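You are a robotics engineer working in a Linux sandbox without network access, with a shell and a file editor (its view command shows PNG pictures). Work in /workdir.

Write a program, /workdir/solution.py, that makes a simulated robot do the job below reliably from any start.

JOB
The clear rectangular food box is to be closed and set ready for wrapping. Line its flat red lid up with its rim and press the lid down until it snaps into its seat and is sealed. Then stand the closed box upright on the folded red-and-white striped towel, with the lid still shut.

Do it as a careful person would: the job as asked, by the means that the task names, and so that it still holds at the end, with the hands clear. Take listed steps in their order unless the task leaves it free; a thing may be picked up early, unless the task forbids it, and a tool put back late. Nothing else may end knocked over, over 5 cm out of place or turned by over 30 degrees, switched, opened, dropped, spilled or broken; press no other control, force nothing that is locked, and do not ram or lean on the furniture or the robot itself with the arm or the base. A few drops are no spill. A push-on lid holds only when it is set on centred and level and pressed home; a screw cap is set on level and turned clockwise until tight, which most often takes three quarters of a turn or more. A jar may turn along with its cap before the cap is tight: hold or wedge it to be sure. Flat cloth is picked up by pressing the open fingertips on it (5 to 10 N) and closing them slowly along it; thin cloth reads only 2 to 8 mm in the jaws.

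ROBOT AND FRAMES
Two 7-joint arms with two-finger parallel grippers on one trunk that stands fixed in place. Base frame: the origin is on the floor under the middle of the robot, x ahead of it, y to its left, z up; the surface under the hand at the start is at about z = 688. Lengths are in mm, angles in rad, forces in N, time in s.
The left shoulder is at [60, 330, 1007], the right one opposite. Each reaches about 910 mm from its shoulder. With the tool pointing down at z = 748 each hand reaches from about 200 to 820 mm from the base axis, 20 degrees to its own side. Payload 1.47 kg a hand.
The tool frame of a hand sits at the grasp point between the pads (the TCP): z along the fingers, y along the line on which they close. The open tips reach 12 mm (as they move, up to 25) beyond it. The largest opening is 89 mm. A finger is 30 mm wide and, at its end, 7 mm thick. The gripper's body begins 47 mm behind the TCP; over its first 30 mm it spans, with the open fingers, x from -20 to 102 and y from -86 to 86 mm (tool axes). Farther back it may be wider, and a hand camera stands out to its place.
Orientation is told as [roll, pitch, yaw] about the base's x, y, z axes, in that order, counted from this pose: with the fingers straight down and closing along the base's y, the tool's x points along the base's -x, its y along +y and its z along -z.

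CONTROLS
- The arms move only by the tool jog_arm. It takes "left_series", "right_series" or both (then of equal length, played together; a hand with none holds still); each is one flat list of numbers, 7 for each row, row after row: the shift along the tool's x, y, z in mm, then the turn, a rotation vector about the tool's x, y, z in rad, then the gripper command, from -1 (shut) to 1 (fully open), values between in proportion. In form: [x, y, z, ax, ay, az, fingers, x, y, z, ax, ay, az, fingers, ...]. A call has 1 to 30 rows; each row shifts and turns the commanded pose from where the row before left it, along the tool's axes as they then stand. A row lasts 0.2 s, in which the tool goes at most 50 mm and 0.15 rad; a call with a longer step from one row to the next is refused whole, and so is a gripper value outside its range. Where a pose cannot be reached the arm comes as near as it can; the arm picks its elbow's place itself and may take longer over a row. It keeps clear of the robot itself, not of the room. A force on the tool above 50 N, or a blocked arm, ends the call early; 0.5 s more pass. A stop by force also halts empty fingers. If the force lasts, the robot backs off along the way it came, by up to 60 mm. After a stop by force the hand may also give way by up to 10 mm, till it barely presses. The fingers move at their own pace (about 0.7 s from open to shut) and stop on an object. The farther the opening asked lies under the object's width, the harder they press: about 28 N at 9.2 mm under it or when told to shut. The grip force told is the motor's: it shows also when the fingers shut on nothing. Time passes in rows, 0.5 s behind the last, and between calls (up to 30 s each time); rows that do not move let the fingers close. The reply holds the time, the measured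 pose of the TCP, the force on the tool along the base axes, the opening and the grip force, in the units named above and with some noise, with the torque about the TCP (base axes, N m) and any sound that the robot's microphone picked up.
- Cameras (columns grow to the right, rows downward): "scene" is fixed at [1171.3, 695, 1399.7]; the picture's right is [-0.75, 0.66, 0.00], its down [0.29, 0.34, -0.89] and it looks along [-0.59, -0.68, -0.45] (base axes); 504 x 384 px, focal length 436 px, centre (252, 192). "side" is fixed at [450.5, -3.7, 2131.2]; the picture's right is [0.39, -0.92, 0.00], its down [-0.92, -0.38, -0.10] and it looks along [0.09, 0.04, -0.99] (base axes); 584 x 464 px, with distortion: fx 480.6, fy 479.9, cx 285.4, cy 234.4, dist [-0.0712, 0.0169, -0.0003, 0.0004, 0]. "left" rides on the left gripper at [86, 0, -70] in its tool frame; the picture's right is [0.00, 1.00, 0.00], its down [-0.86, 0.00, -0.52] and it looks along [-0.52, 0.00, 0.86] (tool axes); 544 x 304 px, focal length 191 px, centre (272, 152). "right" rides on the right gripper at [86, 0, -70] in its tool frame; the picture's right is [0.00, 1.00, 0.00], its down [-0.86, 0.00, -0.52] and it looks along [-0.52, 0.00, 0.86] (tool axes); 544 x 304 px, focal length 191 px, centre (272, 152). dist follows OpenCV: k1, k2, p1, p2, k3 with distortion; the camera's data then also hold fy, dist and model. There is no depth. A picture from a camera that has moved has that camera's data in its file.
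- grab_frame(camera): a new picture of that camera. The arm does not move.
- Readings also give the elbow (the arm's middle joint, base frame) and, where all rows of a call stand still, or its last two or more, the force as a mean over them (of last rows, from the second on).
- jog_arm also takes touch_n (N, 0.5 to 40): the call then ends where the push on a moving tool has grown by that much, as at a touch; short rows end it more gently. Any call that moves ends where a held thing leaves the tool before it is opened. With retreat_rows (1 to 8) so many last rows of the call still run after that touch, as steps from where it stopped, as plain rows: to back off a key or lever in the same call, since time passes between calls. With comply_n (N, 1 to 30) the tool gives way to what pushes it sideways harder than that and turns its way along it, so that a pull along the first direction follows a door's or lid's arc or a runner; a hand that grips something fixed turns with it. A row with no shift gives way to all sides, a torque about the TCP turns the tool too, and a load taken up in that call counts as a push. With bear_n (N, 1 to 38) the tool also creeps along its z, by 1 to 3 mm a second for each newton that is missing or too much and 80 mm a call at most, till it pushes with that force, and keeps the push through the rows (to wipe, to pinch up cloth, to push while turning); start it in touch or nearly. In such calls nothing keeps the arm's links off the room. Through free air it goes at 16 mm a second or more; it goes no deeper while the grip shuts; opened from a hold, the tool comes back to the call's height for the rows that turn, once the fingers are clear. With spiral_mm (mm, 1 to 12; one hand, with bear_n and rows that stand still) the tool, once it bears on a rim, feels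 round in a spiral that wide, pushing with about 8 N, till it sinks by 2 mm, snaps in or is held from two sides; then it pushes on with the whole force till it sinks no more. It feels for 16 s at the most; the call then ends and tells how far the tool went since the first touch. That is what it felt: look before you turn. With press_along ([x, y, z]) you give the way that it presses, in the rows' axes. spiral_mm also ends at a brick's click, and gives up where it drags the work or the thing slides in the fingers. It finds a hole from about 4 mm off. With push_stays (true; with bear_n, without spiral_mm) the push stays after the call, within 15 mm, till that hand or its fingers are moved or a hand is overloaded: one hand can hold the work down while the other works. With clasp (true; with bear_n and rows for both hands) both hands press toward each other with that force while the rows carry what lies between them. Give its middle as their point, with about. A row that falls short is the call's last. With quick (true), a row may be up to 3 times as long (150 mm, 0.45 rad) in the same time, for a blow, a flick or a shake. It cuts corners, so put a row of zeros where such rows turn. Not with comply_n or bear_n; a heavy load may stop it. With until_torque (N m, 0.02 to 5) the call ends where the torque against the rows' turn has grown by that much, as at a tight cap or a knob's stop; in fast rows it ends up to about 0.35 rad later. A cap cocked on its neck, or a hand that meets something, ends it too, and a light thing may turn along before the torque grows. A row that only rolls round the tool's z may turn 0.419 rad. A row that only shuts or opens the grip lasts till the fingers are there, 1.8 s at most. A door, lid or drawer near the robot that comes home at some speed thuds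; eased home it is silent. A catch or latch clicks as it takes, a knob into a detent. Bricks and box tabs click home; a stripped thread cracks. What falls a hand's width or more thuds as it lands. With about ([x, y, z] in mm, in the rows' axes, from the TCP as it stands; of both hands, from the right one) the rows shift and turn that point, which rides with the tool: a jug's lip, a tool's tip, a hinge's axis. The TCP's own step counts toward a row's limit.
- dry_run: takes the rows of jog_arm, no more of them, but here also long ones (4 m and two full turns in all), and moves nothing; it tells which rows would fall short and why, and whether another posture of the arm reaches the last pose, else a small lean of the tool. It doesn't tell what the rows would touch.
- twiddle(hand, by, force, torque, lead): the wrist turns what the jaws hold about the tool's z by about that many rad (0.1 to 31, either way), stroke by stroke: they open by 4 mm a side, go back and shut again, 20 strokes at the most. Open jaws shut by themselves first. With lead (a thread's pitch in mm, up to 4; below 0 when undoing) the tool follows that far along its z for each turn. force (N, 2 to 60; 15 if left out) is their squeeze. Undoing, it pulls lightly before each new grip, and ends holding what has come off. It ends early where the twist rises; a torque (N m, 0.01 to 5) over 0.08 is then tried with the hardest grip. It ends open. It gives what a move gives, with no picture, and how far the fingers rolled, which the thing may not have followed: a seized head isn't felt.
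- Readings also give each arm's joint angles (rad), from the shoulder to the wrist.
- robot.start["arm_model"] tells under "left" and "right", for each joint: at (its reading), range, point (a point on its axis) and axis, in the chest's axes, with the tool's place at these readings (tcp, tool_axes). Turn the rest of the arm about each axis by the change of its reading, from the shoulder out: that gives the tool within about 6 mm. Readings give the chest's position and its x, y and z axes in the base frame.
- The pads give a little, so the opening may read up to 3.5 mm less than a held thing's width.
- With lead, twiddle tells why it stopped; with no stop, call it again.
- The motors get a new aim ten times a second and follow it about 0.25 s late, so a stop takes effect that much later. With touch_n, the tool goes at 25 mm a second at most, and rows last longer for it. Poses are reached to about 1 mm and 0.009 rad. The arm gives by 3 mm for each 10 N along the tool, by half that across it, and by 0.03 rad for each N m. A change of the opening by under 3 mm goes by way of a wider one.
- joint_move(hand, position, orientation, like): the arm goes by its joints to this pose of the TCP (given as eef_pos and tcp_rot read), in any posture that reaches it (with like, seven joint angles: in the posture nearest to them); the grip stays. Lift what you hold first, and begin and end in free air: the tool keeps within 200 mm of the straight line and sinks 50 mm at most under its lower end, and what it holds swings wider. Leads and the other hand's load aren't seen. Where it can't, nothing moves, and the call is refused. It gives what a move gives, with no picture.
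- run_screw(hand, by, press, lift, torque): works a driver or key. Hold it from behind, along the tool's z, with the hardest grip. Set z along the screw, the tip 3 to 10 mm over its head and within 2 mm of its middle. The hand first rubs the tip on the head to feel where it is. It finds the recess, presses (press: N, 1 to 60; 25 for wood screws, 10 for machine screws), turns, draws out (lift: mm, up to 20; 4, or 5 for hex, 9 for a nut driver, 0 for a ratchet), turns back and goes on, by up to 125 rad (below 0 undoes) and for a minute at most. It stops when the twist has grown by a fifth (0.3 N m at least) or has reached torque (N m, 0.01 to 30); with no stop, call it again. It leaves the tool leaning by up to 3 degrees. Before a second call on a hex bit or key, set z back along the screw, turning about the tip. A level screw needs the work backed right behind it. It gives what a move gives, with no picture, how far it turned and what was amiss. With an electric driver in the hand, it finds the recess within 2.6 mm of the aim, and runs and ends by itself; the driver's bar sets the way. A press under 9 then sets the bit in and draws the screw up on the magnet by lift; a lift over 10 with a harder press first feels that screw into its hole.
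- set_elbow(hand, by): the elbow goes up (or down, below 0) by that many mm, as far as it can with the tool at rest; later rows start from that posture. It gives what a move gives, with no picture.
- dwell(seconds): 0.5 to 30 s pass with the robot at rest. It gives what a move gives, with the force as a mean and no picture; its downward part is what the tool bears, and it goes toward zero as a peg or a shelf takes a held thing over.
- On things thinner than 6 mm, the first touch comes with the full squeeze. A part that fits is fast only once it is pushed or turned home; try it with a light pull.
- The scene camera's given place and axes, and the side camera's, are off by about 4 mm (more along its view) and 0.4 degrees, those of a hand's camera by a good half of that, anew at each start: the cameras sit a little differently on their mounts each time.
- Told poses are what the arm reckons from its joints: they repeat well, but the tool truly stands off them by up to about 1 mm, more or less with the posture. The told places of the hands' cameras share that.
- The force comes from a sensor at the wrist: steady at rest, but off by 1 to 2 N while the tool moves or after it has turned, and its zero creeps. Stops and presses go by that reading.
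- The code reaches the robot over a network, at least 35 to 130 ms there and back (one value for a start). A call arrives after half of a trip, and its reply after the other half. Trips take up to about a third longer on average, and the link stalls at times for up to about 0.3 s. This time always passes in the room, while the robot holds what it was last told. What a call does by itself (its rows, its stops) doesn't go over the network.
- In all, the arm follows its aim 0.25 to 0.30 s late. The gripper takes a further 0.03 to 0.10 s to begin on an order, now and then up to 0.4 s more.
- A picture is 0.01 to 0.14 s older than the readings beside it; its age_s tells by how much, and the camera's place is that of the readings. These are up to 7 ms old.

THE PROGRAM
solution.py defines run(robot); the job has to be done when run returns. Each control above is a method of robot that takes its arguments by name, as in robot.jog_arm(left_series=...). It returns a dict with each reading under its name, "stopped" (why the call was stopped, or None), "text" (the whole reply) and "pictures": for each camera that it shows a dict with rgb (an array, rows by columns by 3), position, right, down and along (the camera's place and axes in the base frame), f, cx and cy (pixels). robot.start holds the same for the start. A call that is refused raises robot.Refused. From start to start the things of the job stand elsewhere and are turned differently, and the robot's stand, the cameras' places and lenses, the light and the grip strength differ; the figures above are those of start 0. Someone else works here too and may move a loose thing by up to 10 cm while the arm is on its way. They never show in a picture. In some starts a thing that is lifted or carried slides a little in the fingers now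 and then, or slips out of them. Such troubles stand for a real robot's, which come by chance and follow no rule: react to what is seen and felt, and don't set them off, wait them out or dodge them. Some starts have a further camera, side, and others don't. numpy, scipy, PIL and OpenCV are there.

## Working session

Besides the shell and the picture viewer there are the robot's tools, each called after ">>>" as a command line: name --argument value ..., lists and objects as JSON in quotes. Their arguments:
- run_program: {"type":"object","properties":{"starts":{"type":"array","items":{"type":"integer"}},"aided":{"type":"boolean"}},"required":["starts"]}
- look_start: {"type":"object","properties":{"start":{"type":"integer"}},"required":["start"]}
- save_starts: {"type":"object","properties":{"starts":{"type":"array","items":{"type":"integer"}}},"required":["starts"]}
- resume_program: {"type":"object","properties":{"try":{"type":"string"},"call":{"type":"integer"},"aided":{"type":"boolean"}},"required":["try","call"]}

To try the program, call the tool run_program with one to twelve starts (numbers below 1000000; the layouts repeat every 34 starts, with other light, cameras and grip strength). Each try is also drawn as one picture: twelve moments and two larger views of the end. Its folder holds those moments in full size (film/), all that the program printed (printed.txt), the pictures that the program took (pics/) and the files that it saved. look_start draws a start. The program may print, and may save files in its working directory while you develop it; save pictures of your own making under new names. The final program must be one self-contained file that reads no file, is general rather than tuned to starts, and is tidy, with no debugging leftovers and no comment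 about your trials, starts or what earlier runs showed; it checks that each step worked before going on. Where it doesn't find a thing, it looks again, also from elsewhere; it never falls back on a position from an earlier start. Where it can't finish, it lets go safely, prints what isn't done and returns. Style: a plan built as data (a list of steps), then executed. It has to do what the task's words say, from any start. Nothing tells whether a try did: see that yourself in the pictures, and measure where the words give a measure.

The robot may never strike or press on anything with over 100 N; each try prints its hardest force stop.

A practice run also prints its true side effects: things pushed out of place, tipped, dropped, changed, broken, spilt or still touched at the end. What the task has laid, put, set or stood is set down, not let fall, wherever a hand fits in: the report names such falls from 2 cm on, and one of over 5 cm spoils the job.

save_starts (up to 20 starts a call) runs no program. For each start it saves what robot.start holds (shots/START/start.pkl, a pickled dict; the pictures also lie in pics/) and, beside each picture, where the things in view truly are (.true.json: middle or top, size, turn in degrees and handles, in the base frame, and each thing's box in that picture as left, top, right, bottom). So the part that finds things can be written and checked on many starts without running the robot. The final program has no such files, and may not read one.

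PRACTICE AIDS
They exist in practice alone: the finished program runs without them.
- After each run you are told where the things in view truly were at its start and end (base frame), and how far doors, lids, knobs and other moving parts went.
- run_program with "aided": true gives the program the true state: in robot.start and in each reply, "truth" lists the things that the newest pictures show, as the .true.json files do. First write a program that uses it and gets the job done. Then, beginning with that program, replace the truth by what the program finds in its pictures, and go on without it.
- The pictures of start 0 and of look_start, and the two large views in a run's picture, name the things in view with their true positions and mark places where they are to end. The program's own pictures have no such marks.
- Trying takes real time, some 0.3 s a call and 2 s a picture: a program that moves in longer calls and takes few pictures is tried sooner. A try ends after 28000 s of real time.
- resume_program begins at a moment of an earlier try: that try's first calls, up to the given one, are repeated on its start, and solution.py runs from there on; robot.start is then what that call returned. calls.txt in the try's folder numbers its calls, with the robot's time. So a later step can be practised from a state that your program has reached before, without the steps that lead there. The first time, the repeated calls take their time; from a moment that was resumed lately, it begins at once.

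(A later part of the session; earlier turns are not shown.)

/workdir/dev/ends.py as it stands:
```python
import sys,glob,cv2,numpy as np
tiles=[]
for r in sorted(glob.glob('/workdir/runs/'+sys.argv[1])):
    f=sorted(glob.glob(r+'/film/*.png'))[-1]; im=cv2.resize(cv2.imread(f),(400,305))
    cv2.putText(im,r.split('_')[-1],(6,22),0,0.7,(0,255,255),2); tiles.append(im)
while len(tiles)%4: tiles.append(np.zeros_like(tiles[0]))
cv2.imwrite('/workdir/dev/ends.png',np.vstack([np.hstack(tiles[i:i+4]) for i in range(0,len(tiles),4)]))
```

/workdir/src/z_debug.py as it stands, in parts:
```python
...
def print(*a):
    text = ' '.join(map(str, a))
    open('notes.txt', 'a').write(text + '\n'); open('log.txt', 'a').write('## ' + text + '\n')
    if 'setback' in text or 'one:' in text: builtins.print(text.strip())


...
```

>>> run_program --starts '[106,140,139,173,215,114,120,121,155,127,128,132]' --aided false

```text
start 106: the program ran to its end; ended at 153 s after 111 calls; force stops 0; side effects: none; picture: runs/040_start106/film.png
truly, at the start (base frame, mm): food box middle [548.0, 251.0, 940.0], turned 28.0 degrees; folded tea towel middle [365.0, 595.0, 918.0], turned 153.0 degrees; lid middle [330.0, 300.0, 928.0], turned -90.0 degrees; spray head middle [720.0, -447.0, 1159.0], slid to -0.0 (shut 0.0, open 70.0); tumbler middle [585.0, 515.0, 956.0], turned -90.0 degrees; steel pot middle [612.0, -320.0, 764.0], turned -90.0 degrees; tap spout middle [852.0, -448.0, 1256.0], turned to -0.0 degrees (shut 0.0, open 75.0)
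truly, at the end (base frame, mm): food box middle [364.0, 601.0, 957.0], turned 103.0 degrees; folded tea towel middle [365.0, 595.0, 918.0], turned 154.0 degrees; spray head middle [720.0, -447.0, 1159.0], slid to -0.0 (shut 0.0, open 70.0); lid middle [364.0, 601.0, 986.0], turned -77.0 degrees; tumbler middle [585.0, 515.0, 956.0], turned -90.0 degrees
truly, parts that move: spray head slides from 0 (shut) to 70 (open) mm: -0 at the start, -0 to -0 on the way, -0 at the end; tap spout turns from 0 (shut) to 75 (open) degrees: -0 at the start, -0 to -0 on the way, -0 at the end; wide unit top drawer slides from 0 (shut) to 420 (open) mm: 0 at the start, 0 to 0 on the way, 0 at the end
   0.0 s  find the lid, the box and the towel
   5.5 s  look at the lid from close by
  12.2 s  slide the box to where both arms reach
  38.5 s  pick up the lid
  54.3 s  line the lid up with the rim
  81.3 s  press the lid home
  96.8 s  pick up the closed box
 118.8 s  stand the box on the towel
 137.2 s  clear the hands and check the result
Done: the closed box stands on the towel.

start 140: the program ran to its end; ended at 143 s after 111 calls; force stops 0; side effects: none; picture: runs/040_start140/film.png
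truly, at the start (base frame, mm): food box middle [548.0, 251.0, 940.0], turned 28.0 degrees; folded tea towel middle [365.0, 595.0, 918.0], turned 153.0 degrees; lid middle [330.0, 300.0, 928.0], turned -90.0 degrees; spray head middle [720.0, -447.0, 1159.0], slid to -0.0 (shut 0.0, open 70.0); tumbler middle [585.0, 515.0, 956.0], turned -90.0 degrees; steel pot middle [612.0, -320.0, 764.0], turned -90.0 degrees; mug middle [588.0, 625.0, 965.0], turned -150.0 degrees; tap spout middle [852.0, -448.0, 1256.0], turned to -0.0 degrees (shut 0.0, open 75.0)
truly, at the end (base frame, mm): food box middle [364.0, 601.0, 957.0], turned 102.0 degrees; folded tea towel middle [365.0, 595.0, 918.0], turned 153.0 degrees; spray boost button middle [702.0, -446.0, 1164.0], slid to -0.0 (shut 0.0, open 2.0); spray head middle [720.0, -447.0, 1159.0], slid to -0.0 (shut 0.0, open 70.0); lid middle [364.0, 601.0, 986.0], turned -78.0 degrees; tumbler middle [585.0, 515.0, 956.0], turned -90.0 degrees
truly, parts that move: spray head slides from 0 (shut) to 70 (open) mm: -0 at the start, -0 to -0 on the way, -0 at the end; tap spout turns from 0 (shut) to 75 (open) degrees: -0 at the start, -0 to -0 on the way, -0 at the end; wide unit top drawer slides from 0 (shut) to 420 (open) mm: 0 at the start, 0 to 0 on the way, 0 at the end; spray boost button slides from 0 (shut) to 2 (open) mm: -0 at the start, -0 to -0 on the way, -0 at the end
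   0.0 s  find the lid, the box and the towel
   5.4 s  look at the lid from close by
  10.7 s  slide the box to where both arms reach
  36.0 s  pick up the lid
  50.8 s  line the lid up with the rim
  76.9 s  press the lid home
  91.4 s  pick up the closed box
 111.8 s  stand the box on the towel
 127.6 s  clear the hands and check the result
Done: the closed box stands on the towel.

start 139: the program ran to its end; ended at 142 s after 111 calls; force stops 0; side effects: none; picture: runs/040_start139/film.png
truly, at the start (base frame, mm): food box middle [610.0, 409.0, 940.0], turned 49.0 degrees; folded tea towel middle [384.0, 552.0, 918.0], turned 67.0 degrees; lid middle [330.0, 350.0, 928.0], turned -90.0 degrees; spray boost button middle [702.0, -396.0, 1164.0], slid to -0.0 (shut 0.0, open 2.0); spray head middle [720.0, -397.0, 1159.0], slid to -0.0 (shut 0.0, open 70.0); tumbler middle [585.0, 565.0, 956.0], turned -90.0 degrees
truly, at the end (base frame, mm): food box middle [380.0, 553.0, 957.0], turned 103.0 degrees; folded tea towel middle [384.0, 552.0, 918.0], turned 67.0 degrees; spray boost button middle [702.0, -396.0, 1164.0], slid to -0.0 (shut 0.0, open 2.0); lid middle [380.0, 553.0, 986.0], turned -77.0 degrees; spray head middle [720.0, -397.0, 1159.0], slid to -0.0 (shut 0.0, open 70.0); tumbler middle [585.0, 565.0, 956.0], turned -90.0 degrees
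truly, parts that move: spray boost button slides from 0 (shut) to 2 (open) mm: -0 at the start, -0 to -0 on the way, -0 at the end; spray head slides from 0 (shut) to 70 (open) mm: -0 at the start, -0 to -0 on the way, -0 at the end; wide unit top drawer slides from 0 (shut) to 420 (open) mm: 0 at the start, 0 to 0 on the way, 0 at the end
   0.0 s  find the lid, the box and the towel
   5.4 s  look at the lid from close by
  12.0 s  slide the box to where both arms reach
  37.1 s  pick up the lid
  52.9 s  line the lid up with the rim
  77.9 s  press the lid home
  93.2 s  pick up the closed box
 113.3 s  stand the box on the towel
 127.6 s  clear the hands and check the result
Done: the closed box stands on the towel.

start 173: the program ran to its end; ended at 143 s after 112 calls; force stops 0; side effects: none; picture: runs/040_start173/film.png
truly, at the start (base frame, mm): food box middle [610.0, 409.0, 940.0], turned 49.0 degrees; folded tea towel middle [384.0, 552.0, 918.0], turned 67.0 degrees; tumbler middle [585.0, 565.0, 956.0], turned -90.0 degrees; lid middle [330.0, 350.0, 928.0], turned -90.0 degrees; mug middle [588.0, 675.0, 965.0], turned -150.0 degrees; spray boost button middle [702.0, -396.0, 1164.0], slid to -0.0 (shut 0.0, open 2.0); spray head middle [720.0, -397.0, 1159.0], slid to -0.0 (shut 0.0, open 70.0); cereal bowl middle [740.0, 660.0, 944.0], turned -90.0 degrees
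truly, at the end (base frame, mm): food box middle [380.0, 553.0, 957.0], turned 104.0 degrees; folded tea towel middle [384.0, 552.0, 918.0], turned 67.0 degrees; spray boost button middle [702.0, -396.0, 1164.0], slid to -0.0 (shut 0.0, open 2.0); lid middle [380.0, 553.0, 986.0], turned -76.0 degrees; spray head middle [720.0, -397.0, 1159.0], slid to -0.0 (shut 0.0, open 70.0); tumbler middle [585.0, 565.0, 956.0], turned -90.0 degrees
truly, parts that move: spray boost button slides from 0 (shut) to 2 (open) mm: -0 at the start, -0 to -0 on the way, -0 at the end; spray head slides from 0 (shut) to 70 (open) mm: -0 at the start, -0 to -0 on the way, -0 at the end; wide unit top drawer slides from 0 (shut) to 420 (open) mm: 0 at the start, 0 to 0 on the way, 0 at the end
   0.0 s  find the lid, the box and the towel
   5.5 s  look at the lid from close by
  11.1 s  slide the box to where both arms reach
  34.9 s  pick up the lid
  50.7 s  line the lid up with the rim
  76.5 s  press the lid home
  93.1 s  pick up the closed box
 113.5 s  stand the box on the towel
 128.1 s  clear the hands and check the result
Done: the closed box stands on the towel.

start 215: the program ran to its end; ended at 163 s after 127 calls; force stops 0; side effects: none; picture: runs/040_start215/film.png
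truly, at the start (base frame, mm): food box middle [607.0, 325.0, 940.0], turned 145.0 degrees; folded tea towel middle [378.0, 633.0, 918.0], turned 109.0 degrees; spray head middle [720.0, -447.0, 1159.0], slid to -0.0 (shut 0.0, open 70.0); lid middle [330.0, 300.0, 928.0], turned -90.0 degrees; steel pot middle [612.0, -320.0, 764.0], turned -90.0 degrees; wooden cup middle [592.0, -190.0, 751.0], turned -70.0 degrees; mug middle [601.0, -101.0, 772.0], turned 29.0 degrees; mug middle [696.0, -217.0, 772.0], turned -49.0 degrees; tumbler middle [585.0, 515.0, 956.0], turned -90.0 degrees
truly, at the end (base frame, mm): food box middle [381.0, 625.0, 957.0], turned 94.0 degrees; folded tea towel middle [378.0, 633.0, 918.0], turned 110.0 degrees; spray boost button middle [702.0, -446.0, 1164.0], slid to -0.0 (shut 0.0, open 2.0); spray head middle [720.0, -447.0, 1159.0], slid to -0.0 (shut 0.0, open 70.0); lid middle [381.0, 625.0, 986.0], turned -86.0 degrees; tumbler middle [585.0, 515.0, 956.0], turned -90.0 degrees
truly, parts that move: spray head slides from 0 (shut) to 70 (open) mm: -0 at the start, -0 to -0 on the way, -0 at the end; wide unit top drawer slides from 0 (shut) to 420 (open) mm: 0 at the start, 0 to 0 on the way, 0 at the end; spray boost button slides from 0 (shut) to 2 (open) mm: -0 at the start, -0 to -0 on the way, -0 at the end; kettle switch turns from 0 (shut) to 14 (open) degrees: 0 at the start, 0 to 0 on the way, 0 at the end
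   0.0 s  find the lid, the box and the towel
   5.4 s  look at the lid from close by
  11.0 s  slide the box to where both arms reach
          setback: the box is 77 mm from where it was
  24.8 s  find the lid, the box and the towel
  26.6 s  look at the lid from close by
  33.1 s  slide the box to where both arms reach
  57.0 s  pick up the lid
  72.4 s  line the lid up with the rim
  98.1 s  press the lid home
 113.3 s  pick up the closed box
 133.3 s  stand the box on the towel
 148.5 s  clear the hands and check the result
Done: the closed box stands on the towel.

start 114: the program ran to its end; ended at 153 s after 112 calls; force stops 0; side effects: none; picture: runs/040_start114/film.png
truly, at the start (base frame, mm): food box middle [773.0, -230.0, 940.0], turned -40.0 degrees; folded tea towel middle [905.0, 208.0, 918.0], turned 55.0 degrees; spray head middle [299.0, -860.0, 1159.0], slid to -0.0 (shut 0.0, open 70.0); tap spout middle [392.0, -955.0, 1256.0], turned to -0.0 degrees (shut 0.0, open 75.0); lid middle [552.0, -56.0, 928.0], turned -135.0 degrees; steel pot middle [313.0, -695.0, 764.0], turned -135.0 degrees; mug middle [445.0, -681.0, 772.0], turned -94.0 degrees
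truly, at the end (base frame, mm): food box middle [900.0, 206.0, 957.0], turned -44.0 degrees; folded tea towel middle [905.0, 208.0, 918.0], turned 55.0 degrees
truly, parts that move: spray head slides from 0 (shut) to 70 (open) mm: -0 at the start, -0 to -0 on the way, -0 at the end; tap spout turns from 0 (shut) to 75 (open) degrees: -0 at the start, -0 to -0 on the way, -0 at the end; wide unit top drawer slides from 0 (shut) to 420 (open) mm: 0 at the start, 0 to 0 on the way, 0 at the end; dial turns from 0 (shut) to 355 (open) degrees: 0 at the start, 0 to 0 on the way, 0 at the end
   0.0 s  find the lid, the box and the towel
   5.5 s  look at the lid from close by
  13.4 s  slide the box to where both arms reach
  38.5 s  pick up the lid
  54.7 s  line the lid up with the rim
  83.6 s  press the lid home
  99.2 s  pick up the closed box
 120.7 s  stand the box on the towel
 139.0 s  clear the hands and check the result
Done: the closed box stands on the towel.

start 120: the program ran to its end; ended at 160 s after 127 calls; force stops 0; side effects: none; picture: runs/040_start120/film.png
truly, at the start (base frame, mm): food box middle [881.0, -277.0, 940.0], turned -120.0 degrees; folded tea towel middle [843.0, 217.0, 918.0], turned 105.0 degrees; lid middle [552.0, -56.0, 928.0], turned -135.0 degrees
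truly, at the end (base frame, mm): food box middle [847.0, 209.0, 957.0], turned -64.0 degrees; folded tea towel middle [843.0, 217.0, 918.0], turned 105.0 degrees
truly, parts that move: wide unit top drawer slides from 0 (shut) to 420 (open) mm: 0 at the start, 0 to 0 on the way, 0 at the end; spray bottle trigger turns from 0 (shut) to 20 (open) degrees: -0 at the start, -0 to -0 on the way, -0 at the end; dial turns from 0 (shut) to 355 (open) degrees: 0 at the start, 0 to 0 on the way, 0 at the end
   0.0 s  find the lid, the box and the towel
   5.5 s  look at the lid from close by
  13.3 s  slide the box to where both arms reach
  39.1 s  pick up the lid
  56.5 s  line the lid up with the rim
  87.2 s  press the lid home
 101.8 s  pick up the closed box
 121.5 s  stand the box on the towel
 147.0 s  clear the hands and check the result
Done: the closed box stands on the towel.

start 121: the program ran to its end; ended at 166 s after 117 calls; force stops 0; side effects: none; picture: runs/040_start121/film.png
truly, at the start (base frame, mm): food box middle [773.0, -210.0, 940.0], turned 151.0 degrees; folded tea towel middle [733.0, 145.0, 918.0], turned 158.0 degrees; lid middle [552.0, 14.0, 928.0], turned -135.0 degrees
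truly, at the end (base frame, mm): food box middle [733.0, 143.0, 957.0], turned 117.0 degrees; folded tea towel middle [733.0, 145.0, 918.0], turned 158.0 degrees
truly, parts that move: wide unit top drawer slides from 0 (shut) to 420 (open) mm: 0 at the start, 0 to 0 on the way, 0 at the end
   0.0 s  find the lid, the box and the towel
   5.5 s  look at the lid from close by
  12.1 s  slide the box to where both arms reach
  42.6 s  pick up the lid
  60.2 s  line the lid up with the rim
  91.1 s  press the lid home
 109.0 s  pick up the closed box
 130.5 s  stand the box on the towel
 146.7 s  clear the hands and check the result
Done: the closed box stands on the towel.

start 155: the program ran to its end; ended at 155 s after 118 calls; force stops 0; side effects: none; picture: runs/040_start155/film.png
truly, at the start (base frame, mm): food box middle [773.0, -210.0, 940.0], turned 151.0 degrees; folded tea towel middle [733.0, 145.0, 918.0], turned 158.0 degrees; lid middle [552.0, 14.0, 928.0], turned -135.0 degrees
truly, at the end (base frame, mm): food box middle [732.0, 144.0, 957.0], turned 114.0 degrees; folded tea towel middle [733.0, 145.0, 918.0], turned 158.0 degrees
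truly, parts that move: wide unit top drawer slides from 0 (shut) to 420 (open) mm: 0 at the start, 0 to 0 on the way, 0 at the end
   0.0 s  find the lid, the box and the towel
   5.4 s  look at the lid from close by
  12.0 s  slide the box to where both arms reach
  39.8 s  pick up the lid
  56.2 s  line the lid up with the rim
  86.6 s  press the lid home
 101.8 s  pick up the closed box
 122.3 s  stand the box on the towel
 137.7 s  clear the hands and check the result
Done: the closed box stands on the towel.

start 127: the program ran to its end; ended at 159 s after 116 calls; force stops 0; side effects: none; picture: runs/040_start127/film.png
truly, at the start (base frame, mm): food box middle [824.0, -242.0, 940.0], turned -176.0 degrees; folded tea towel middle [773.0, 139.0, 918.0], turned -81.0 degrees; lid middle [552.0, -56.0, 928.0], turned -135.0 degrees
truly, at the end (base frame, mm): food box middle [774.0, 142.0, 957.0], turned -58.0 degrees; folded tea towel middle [773.0, 139.0, 918.0], turned -81.0 degrees
truly, parts that move: wide unit top drawer slides from 0 (shut) to 420 (open) mm: 0 at the start, 0 to 0 on the way, 0 at the end; spray bottle trigger turns from 0 (shut) to 20 (open) degrees: -0 at the start, -0 to -0 on the way, -0 at the end
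   0.0 s  find the lid, the box and the towel
   5.5 s  look at the lid from close by
  13.1 s  slide the box to where both arms reach
  38.3 s  pick up the lid
  55.4 s  line the lid up with the rim
  84.2 s  press the lid home
 100.2 s  pick up the closed box
 120.9 s  stand the box on the towel
 140.3 s  clear the hands and check the result
Done: the closed box stands on the towel.

start 128: the program ran to its end; ended at 159 s after 116 calls; force stops 0; side effects: none; picture: runs/040_start128/film.png
truly, at the start (base frame, mm): food box middle [832.0, -228.0, 940.0], turned -59.0 degrees; folded tea towel middle [758.0, 96.0, 918.0], turned 31.0 degrees; spray boost button middle [287.0, -847.0, 1164.0], slid to -0.0 (shut 0.0, open 2.0); spray head middle [299.0, -860.0, 1159.0], slid to -0.0 (shut 0.0, open 70.0); lid middle [552.0, -56.0, 928.0], turned -135.0 degrees; tap spout middle [392.0, -955.0, 1256.0], turned to -0.0 degrees (shut 0.0, open 75.0)
truly, at the end (base frame, mm): food box middle [748.0, 96.0, 957.0], turned -70.0 degrees; folded tea towel middle [758.0, 96.0, 918.0], turned 31.0 degrees
truly, parts that move: spray boost button slides from 0 (shut) to 2 (open) mm: -0 at the start, -0 to -0 on the way, -0 at the end; spray head slides from 0 (shut) to 70 (open) mm: -0 at the start, -0 to -0 on the way, -0 at the end; tap spout turns from 0 (shut) to 75 (open) degrees: -0 at the start, -0 to -0 on the way, -0 at the end; wide unit top drawer slides from 0 (shut) to 420 (open) mm: 0 at the start, 0 to 0 on the way, 0 at the end
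   0.0 s  find the lid, the box and the towel
   5.5 s  look at the lid from close by
  12.9 s  slide the box to where both arms reach
  38.9 s  pick up the lid
  56.7 s  line the lid up with the rim
  85.7 s  press the lid home
 101.7 s  pick up the closed box
 122.5 s  stand the box on the towel
 139.9 s  clear the hands and check the result
Done: the closed box stands on the towel.

start 132: the program ran to its end; ended at 161 s after 115 calls; force stops 0; side effects: none; picture: runs/040_start132/film.png
truly, at the start (base frame, mm): food box middle [607.0, -194.0, 940.0], turned -26.0 degrees; folded tea towel middle [776.0, 181.0, 918.0], turned -173.0 degrees; lid middle [516.0, -21.0, 928.0], turned -135.0 degrees
truly, at the end (base frame, mm): food box middle [774.0, 181.0, 957.0], turned -65.0 degrees; folded tea towel middle [776.0, 181.0, 918.0], turned -173.0 degrees
truly, parts that move: wide unit top drawer slides from 0 (shut) to 420 (open) mm: 0 at the start, 0 to 0 on the way, 0 at the end
   0.0 s  find the lid, the box and the towel
   5.5 s  look at the lid from close by
  12.4 s  slide the box to where both arms reach
  36.3 s  pick up the lid
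  55.4 s  line the lid up with the rim
  86.8 s  press the lid home
 102.4 s  pick up the closed box
 123.4 s  stand the box on the towel
 146.5 s  clear the hands and check the result
Done: the closed box stands on the towel.
```

```bash
cd /workdir && python dev/ends.py '040_*' && ls runs/040_start120 runs/040_start120/film && cat runs/040_start120/calls.txt | tail -50 | cut -c1-160
```

```text
runs/040_start120:
calls.txt
film
film.png
pics
printed.txt
solution.py

runs/040_start120/film:
00_0s.png
01_13s.png
02_34s.png
03_46s.png
04_64s.png
05_83s.png
06_100s.png
07_116s.png
08_126s.png
09_131s.png
10_143s.png
11_160s.png
78 122.9 s grab_frame
79 123.0 s grab_frame
80 123.1 s grab_frame
81 123.2 s grab_frame
82 125.2 s jog_arm
83 125.3 s grab_frame
84 125.4 s grab_frame
85 125.5 s grab_frame
86 125.6 s grab_frame
87 125.7 s grab_frame
88 127.8 s jog_arm
89 127.8 s grab_frame
90 128.0 s grab_frame
91 128.1 s grab_frame
92 128.2 s grab_frame
93 128.3 s grab_frame
94 130.7 s jog_arm
95 130.8 s grab_frame
96 130.9 s grab_frame
97 131.0 s grab_frame
98 131.1 s grab_frame
99 131.2 s grab_frame
100 132.2 s jog_arm
101 132.2 s grab_frame
102 132.3 s grab_frame
103 132.4 s grab_frame
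104 132.5 s grab_frame
105 132.6 s grab_frame
106 133.5 s jog_arm
107 133.6 s grab_frame
108 133.7 s grab_frame
109 133.8 s grab_frame
110 133.9 s grab_frame
111 134.0 s grab_frame
112 140.7 s jog_arm
113 142.5 s jog_arm
114 143.8 s jog_arm
115 145.8 s jog_arm
116 147.0 s jog_arm
117 147.0 s grab_frame
118 148.2 s jog_arm
119 149.8 s jog_arm
120 152.7 s joint_move
121 155.9 s jog_arm
122 155.9 s grab_frame
123 156.1 s grab_frame
124 156.2 s grab_frame
125 156.3 s grab_frame
126 156.3 s grab_frame
127 159.6 s jog_arm
```

View /workdir/dev/ends.png

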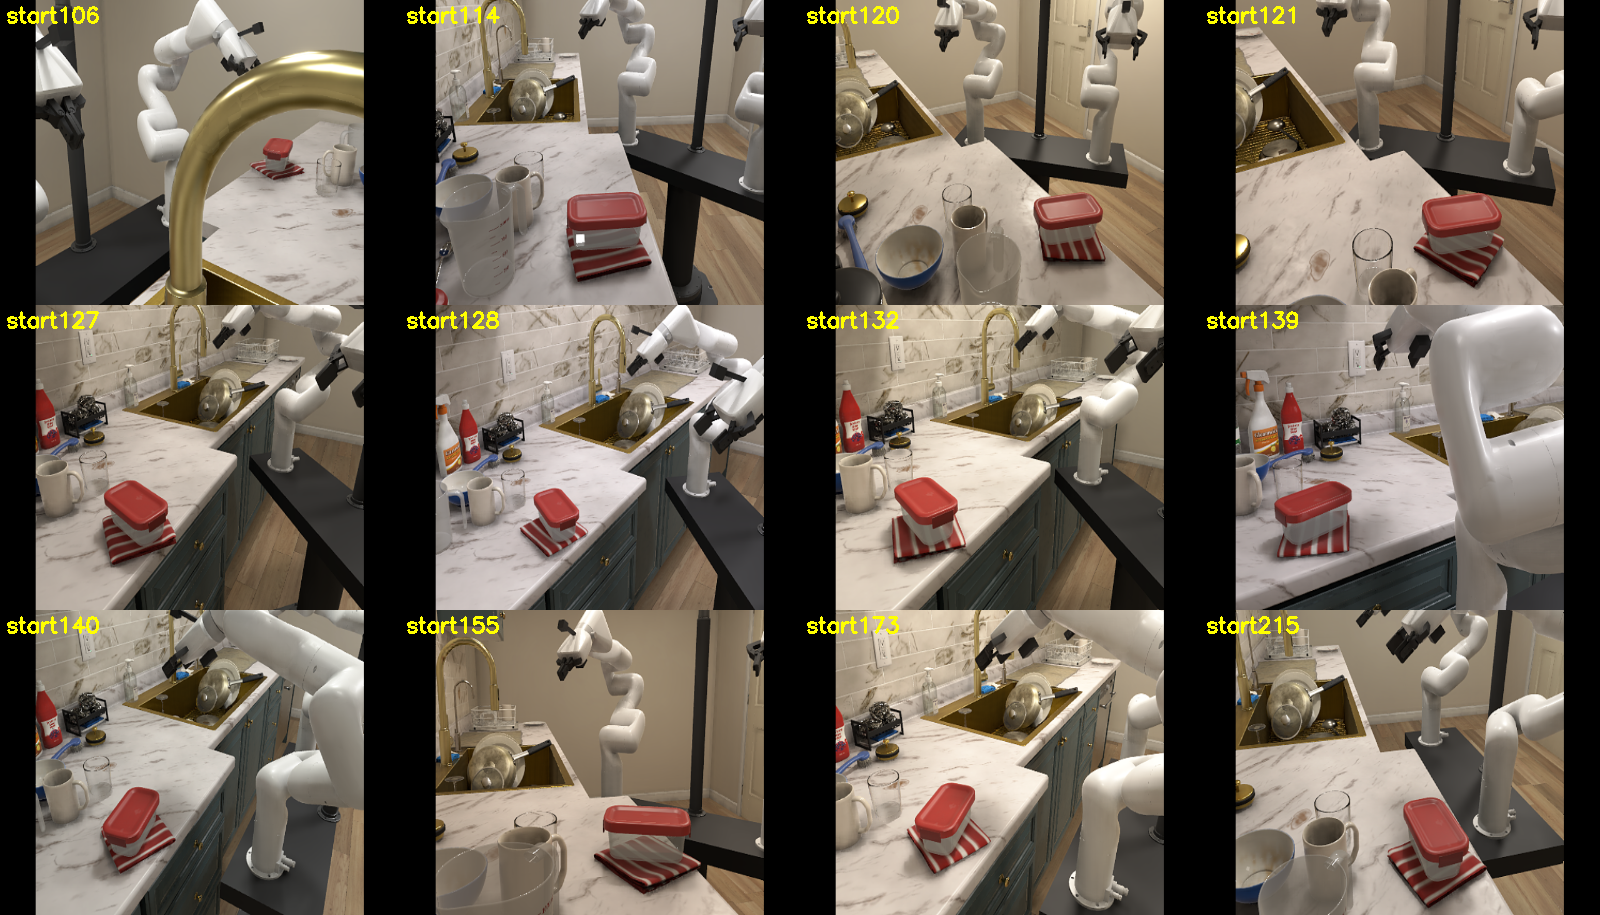

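```bash
cd /workdir && ls runs/040_start120/pics | tail -45 | grep png | tr '\n' ' '; python - <<'E'
import glob,cv2,numpy as np
r='/workdir/runs/040_start120'
fs=[f for f in sorted(glob.glob(r+'/pics/*left.png'))]
print([f.split('/')[-1] for f in fs])
ims=[cv2.resize(cv2.imread(f),(400,305)) for f in sorted(glob.glob(r+'/film/*.png'))[7:11]]
sel=fs[-16:]
t=[]
for f in sel:
    im=cv2.resize(cv2.imread(f),(400,224)); cv2.putText(im,f.split('/')[-1],(6,20),0,0.6,(0,255,255),2); t.append(im)
cv2.imwrite('/workdir/dev/v.png',np.vstack([np.hstack(ims)]+[np.hstack(t[i:i+4]) for i in range(0,16,4)]))
E
```

```text
111_scene.png 112_side.png 114_left.png 115_left.png 116_right.png 117_scene.png 118_side.png 120_left.png 121_left.png 122_right.png 123_scene.png 124_side.png 126_left.png 127_left.png 128_right.png 129_scene.png 130_side.png 137_left.png 143_left.png 144_left.png 145_right.png 146_scene.png 147_side.png ['000_left.png', '003_left.png', '032_left.png', '035_left.png', '038_left.png', '049_left.png', '062_left.png', '080_left.png', '085_left.png', '088_left.png', '091_left.png', '093_left.png', '096_left.png', '097_left.png', '102_left.png', '103_left.png', '108_left.png', '109_left.png', '114_left.png', '115_left.png', '120_left.png', '121_left.png', '126_left.png', '127_left.png', '137_left.png', '143_left.png', '144_left.png']
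```

View /workdir/dev/v.png

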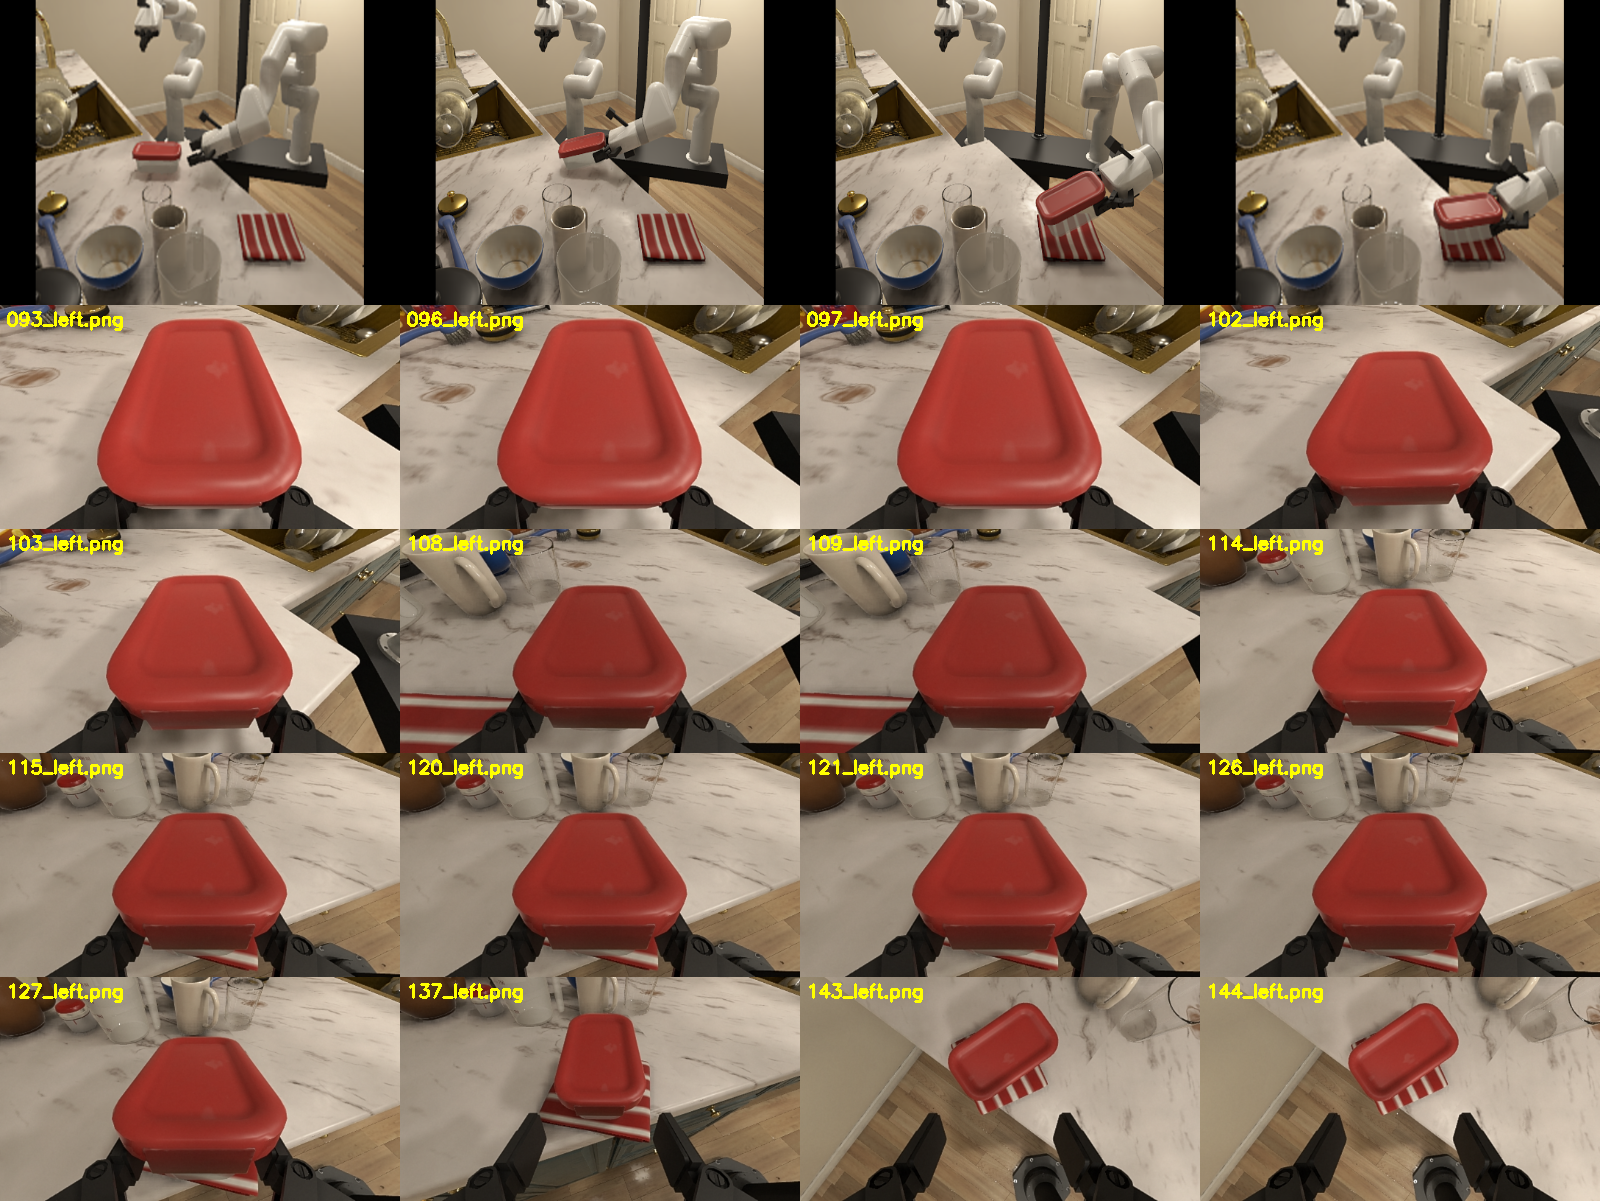

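```bash
cd /workdir && python - <<'E'
import random
random.seed(7)
lay=list(range(34))*2; random.shuffle(lay)
s=[34*random.randrange(10,29000)+l for l in lay]
for i in range(0,68,12): print(s[i:i+12],[x%34 for x in s[i:i+12]])
E
```

```text
[885370, 200630, 779077, 869157, 272284, 91557, 640312, 334854, 585478, 551944, 975333, 383026] [10, 30, 1, 15, 12, 29, 24, 22, 32, 22, 9, 16]
[813035, 500378, 321135, 678809, 81897, 131863, 570716, 466194, 184127, 843858, 381426, 169681] [27, 0, 5, 33, 25, 11, 26, 20, 17, 12, 14, 21]
[545116, 470181, 44027, 744817, 86819, 852173, 622119, 638742, 879486, 975718, 912058, 349864] [28, 29, 31, 13, 17, 31, 21, 18, 8, 20, 8, 4]
[379295, 774972, 390467, 662548, 553723, 646414, 888162, 508579, 76944, 936179, 104612, 301071] [25, 10, 11, 24, 33, 6, 14, 7, 2, 23, 28, 1]
[528549, 776915, 740252, 72752, 67959, 814917, 781866, 345283, 721342, 644235, 759291, 916051] [19, 15, 4, 26, 27, 5, 2, 13, 32, 3, 3, 23]
[496838, 317390, 798746, 430143, 745286, 386936, 25485, 514699] [30, 0, 18, 9, 6, 16, 19, 7]
```

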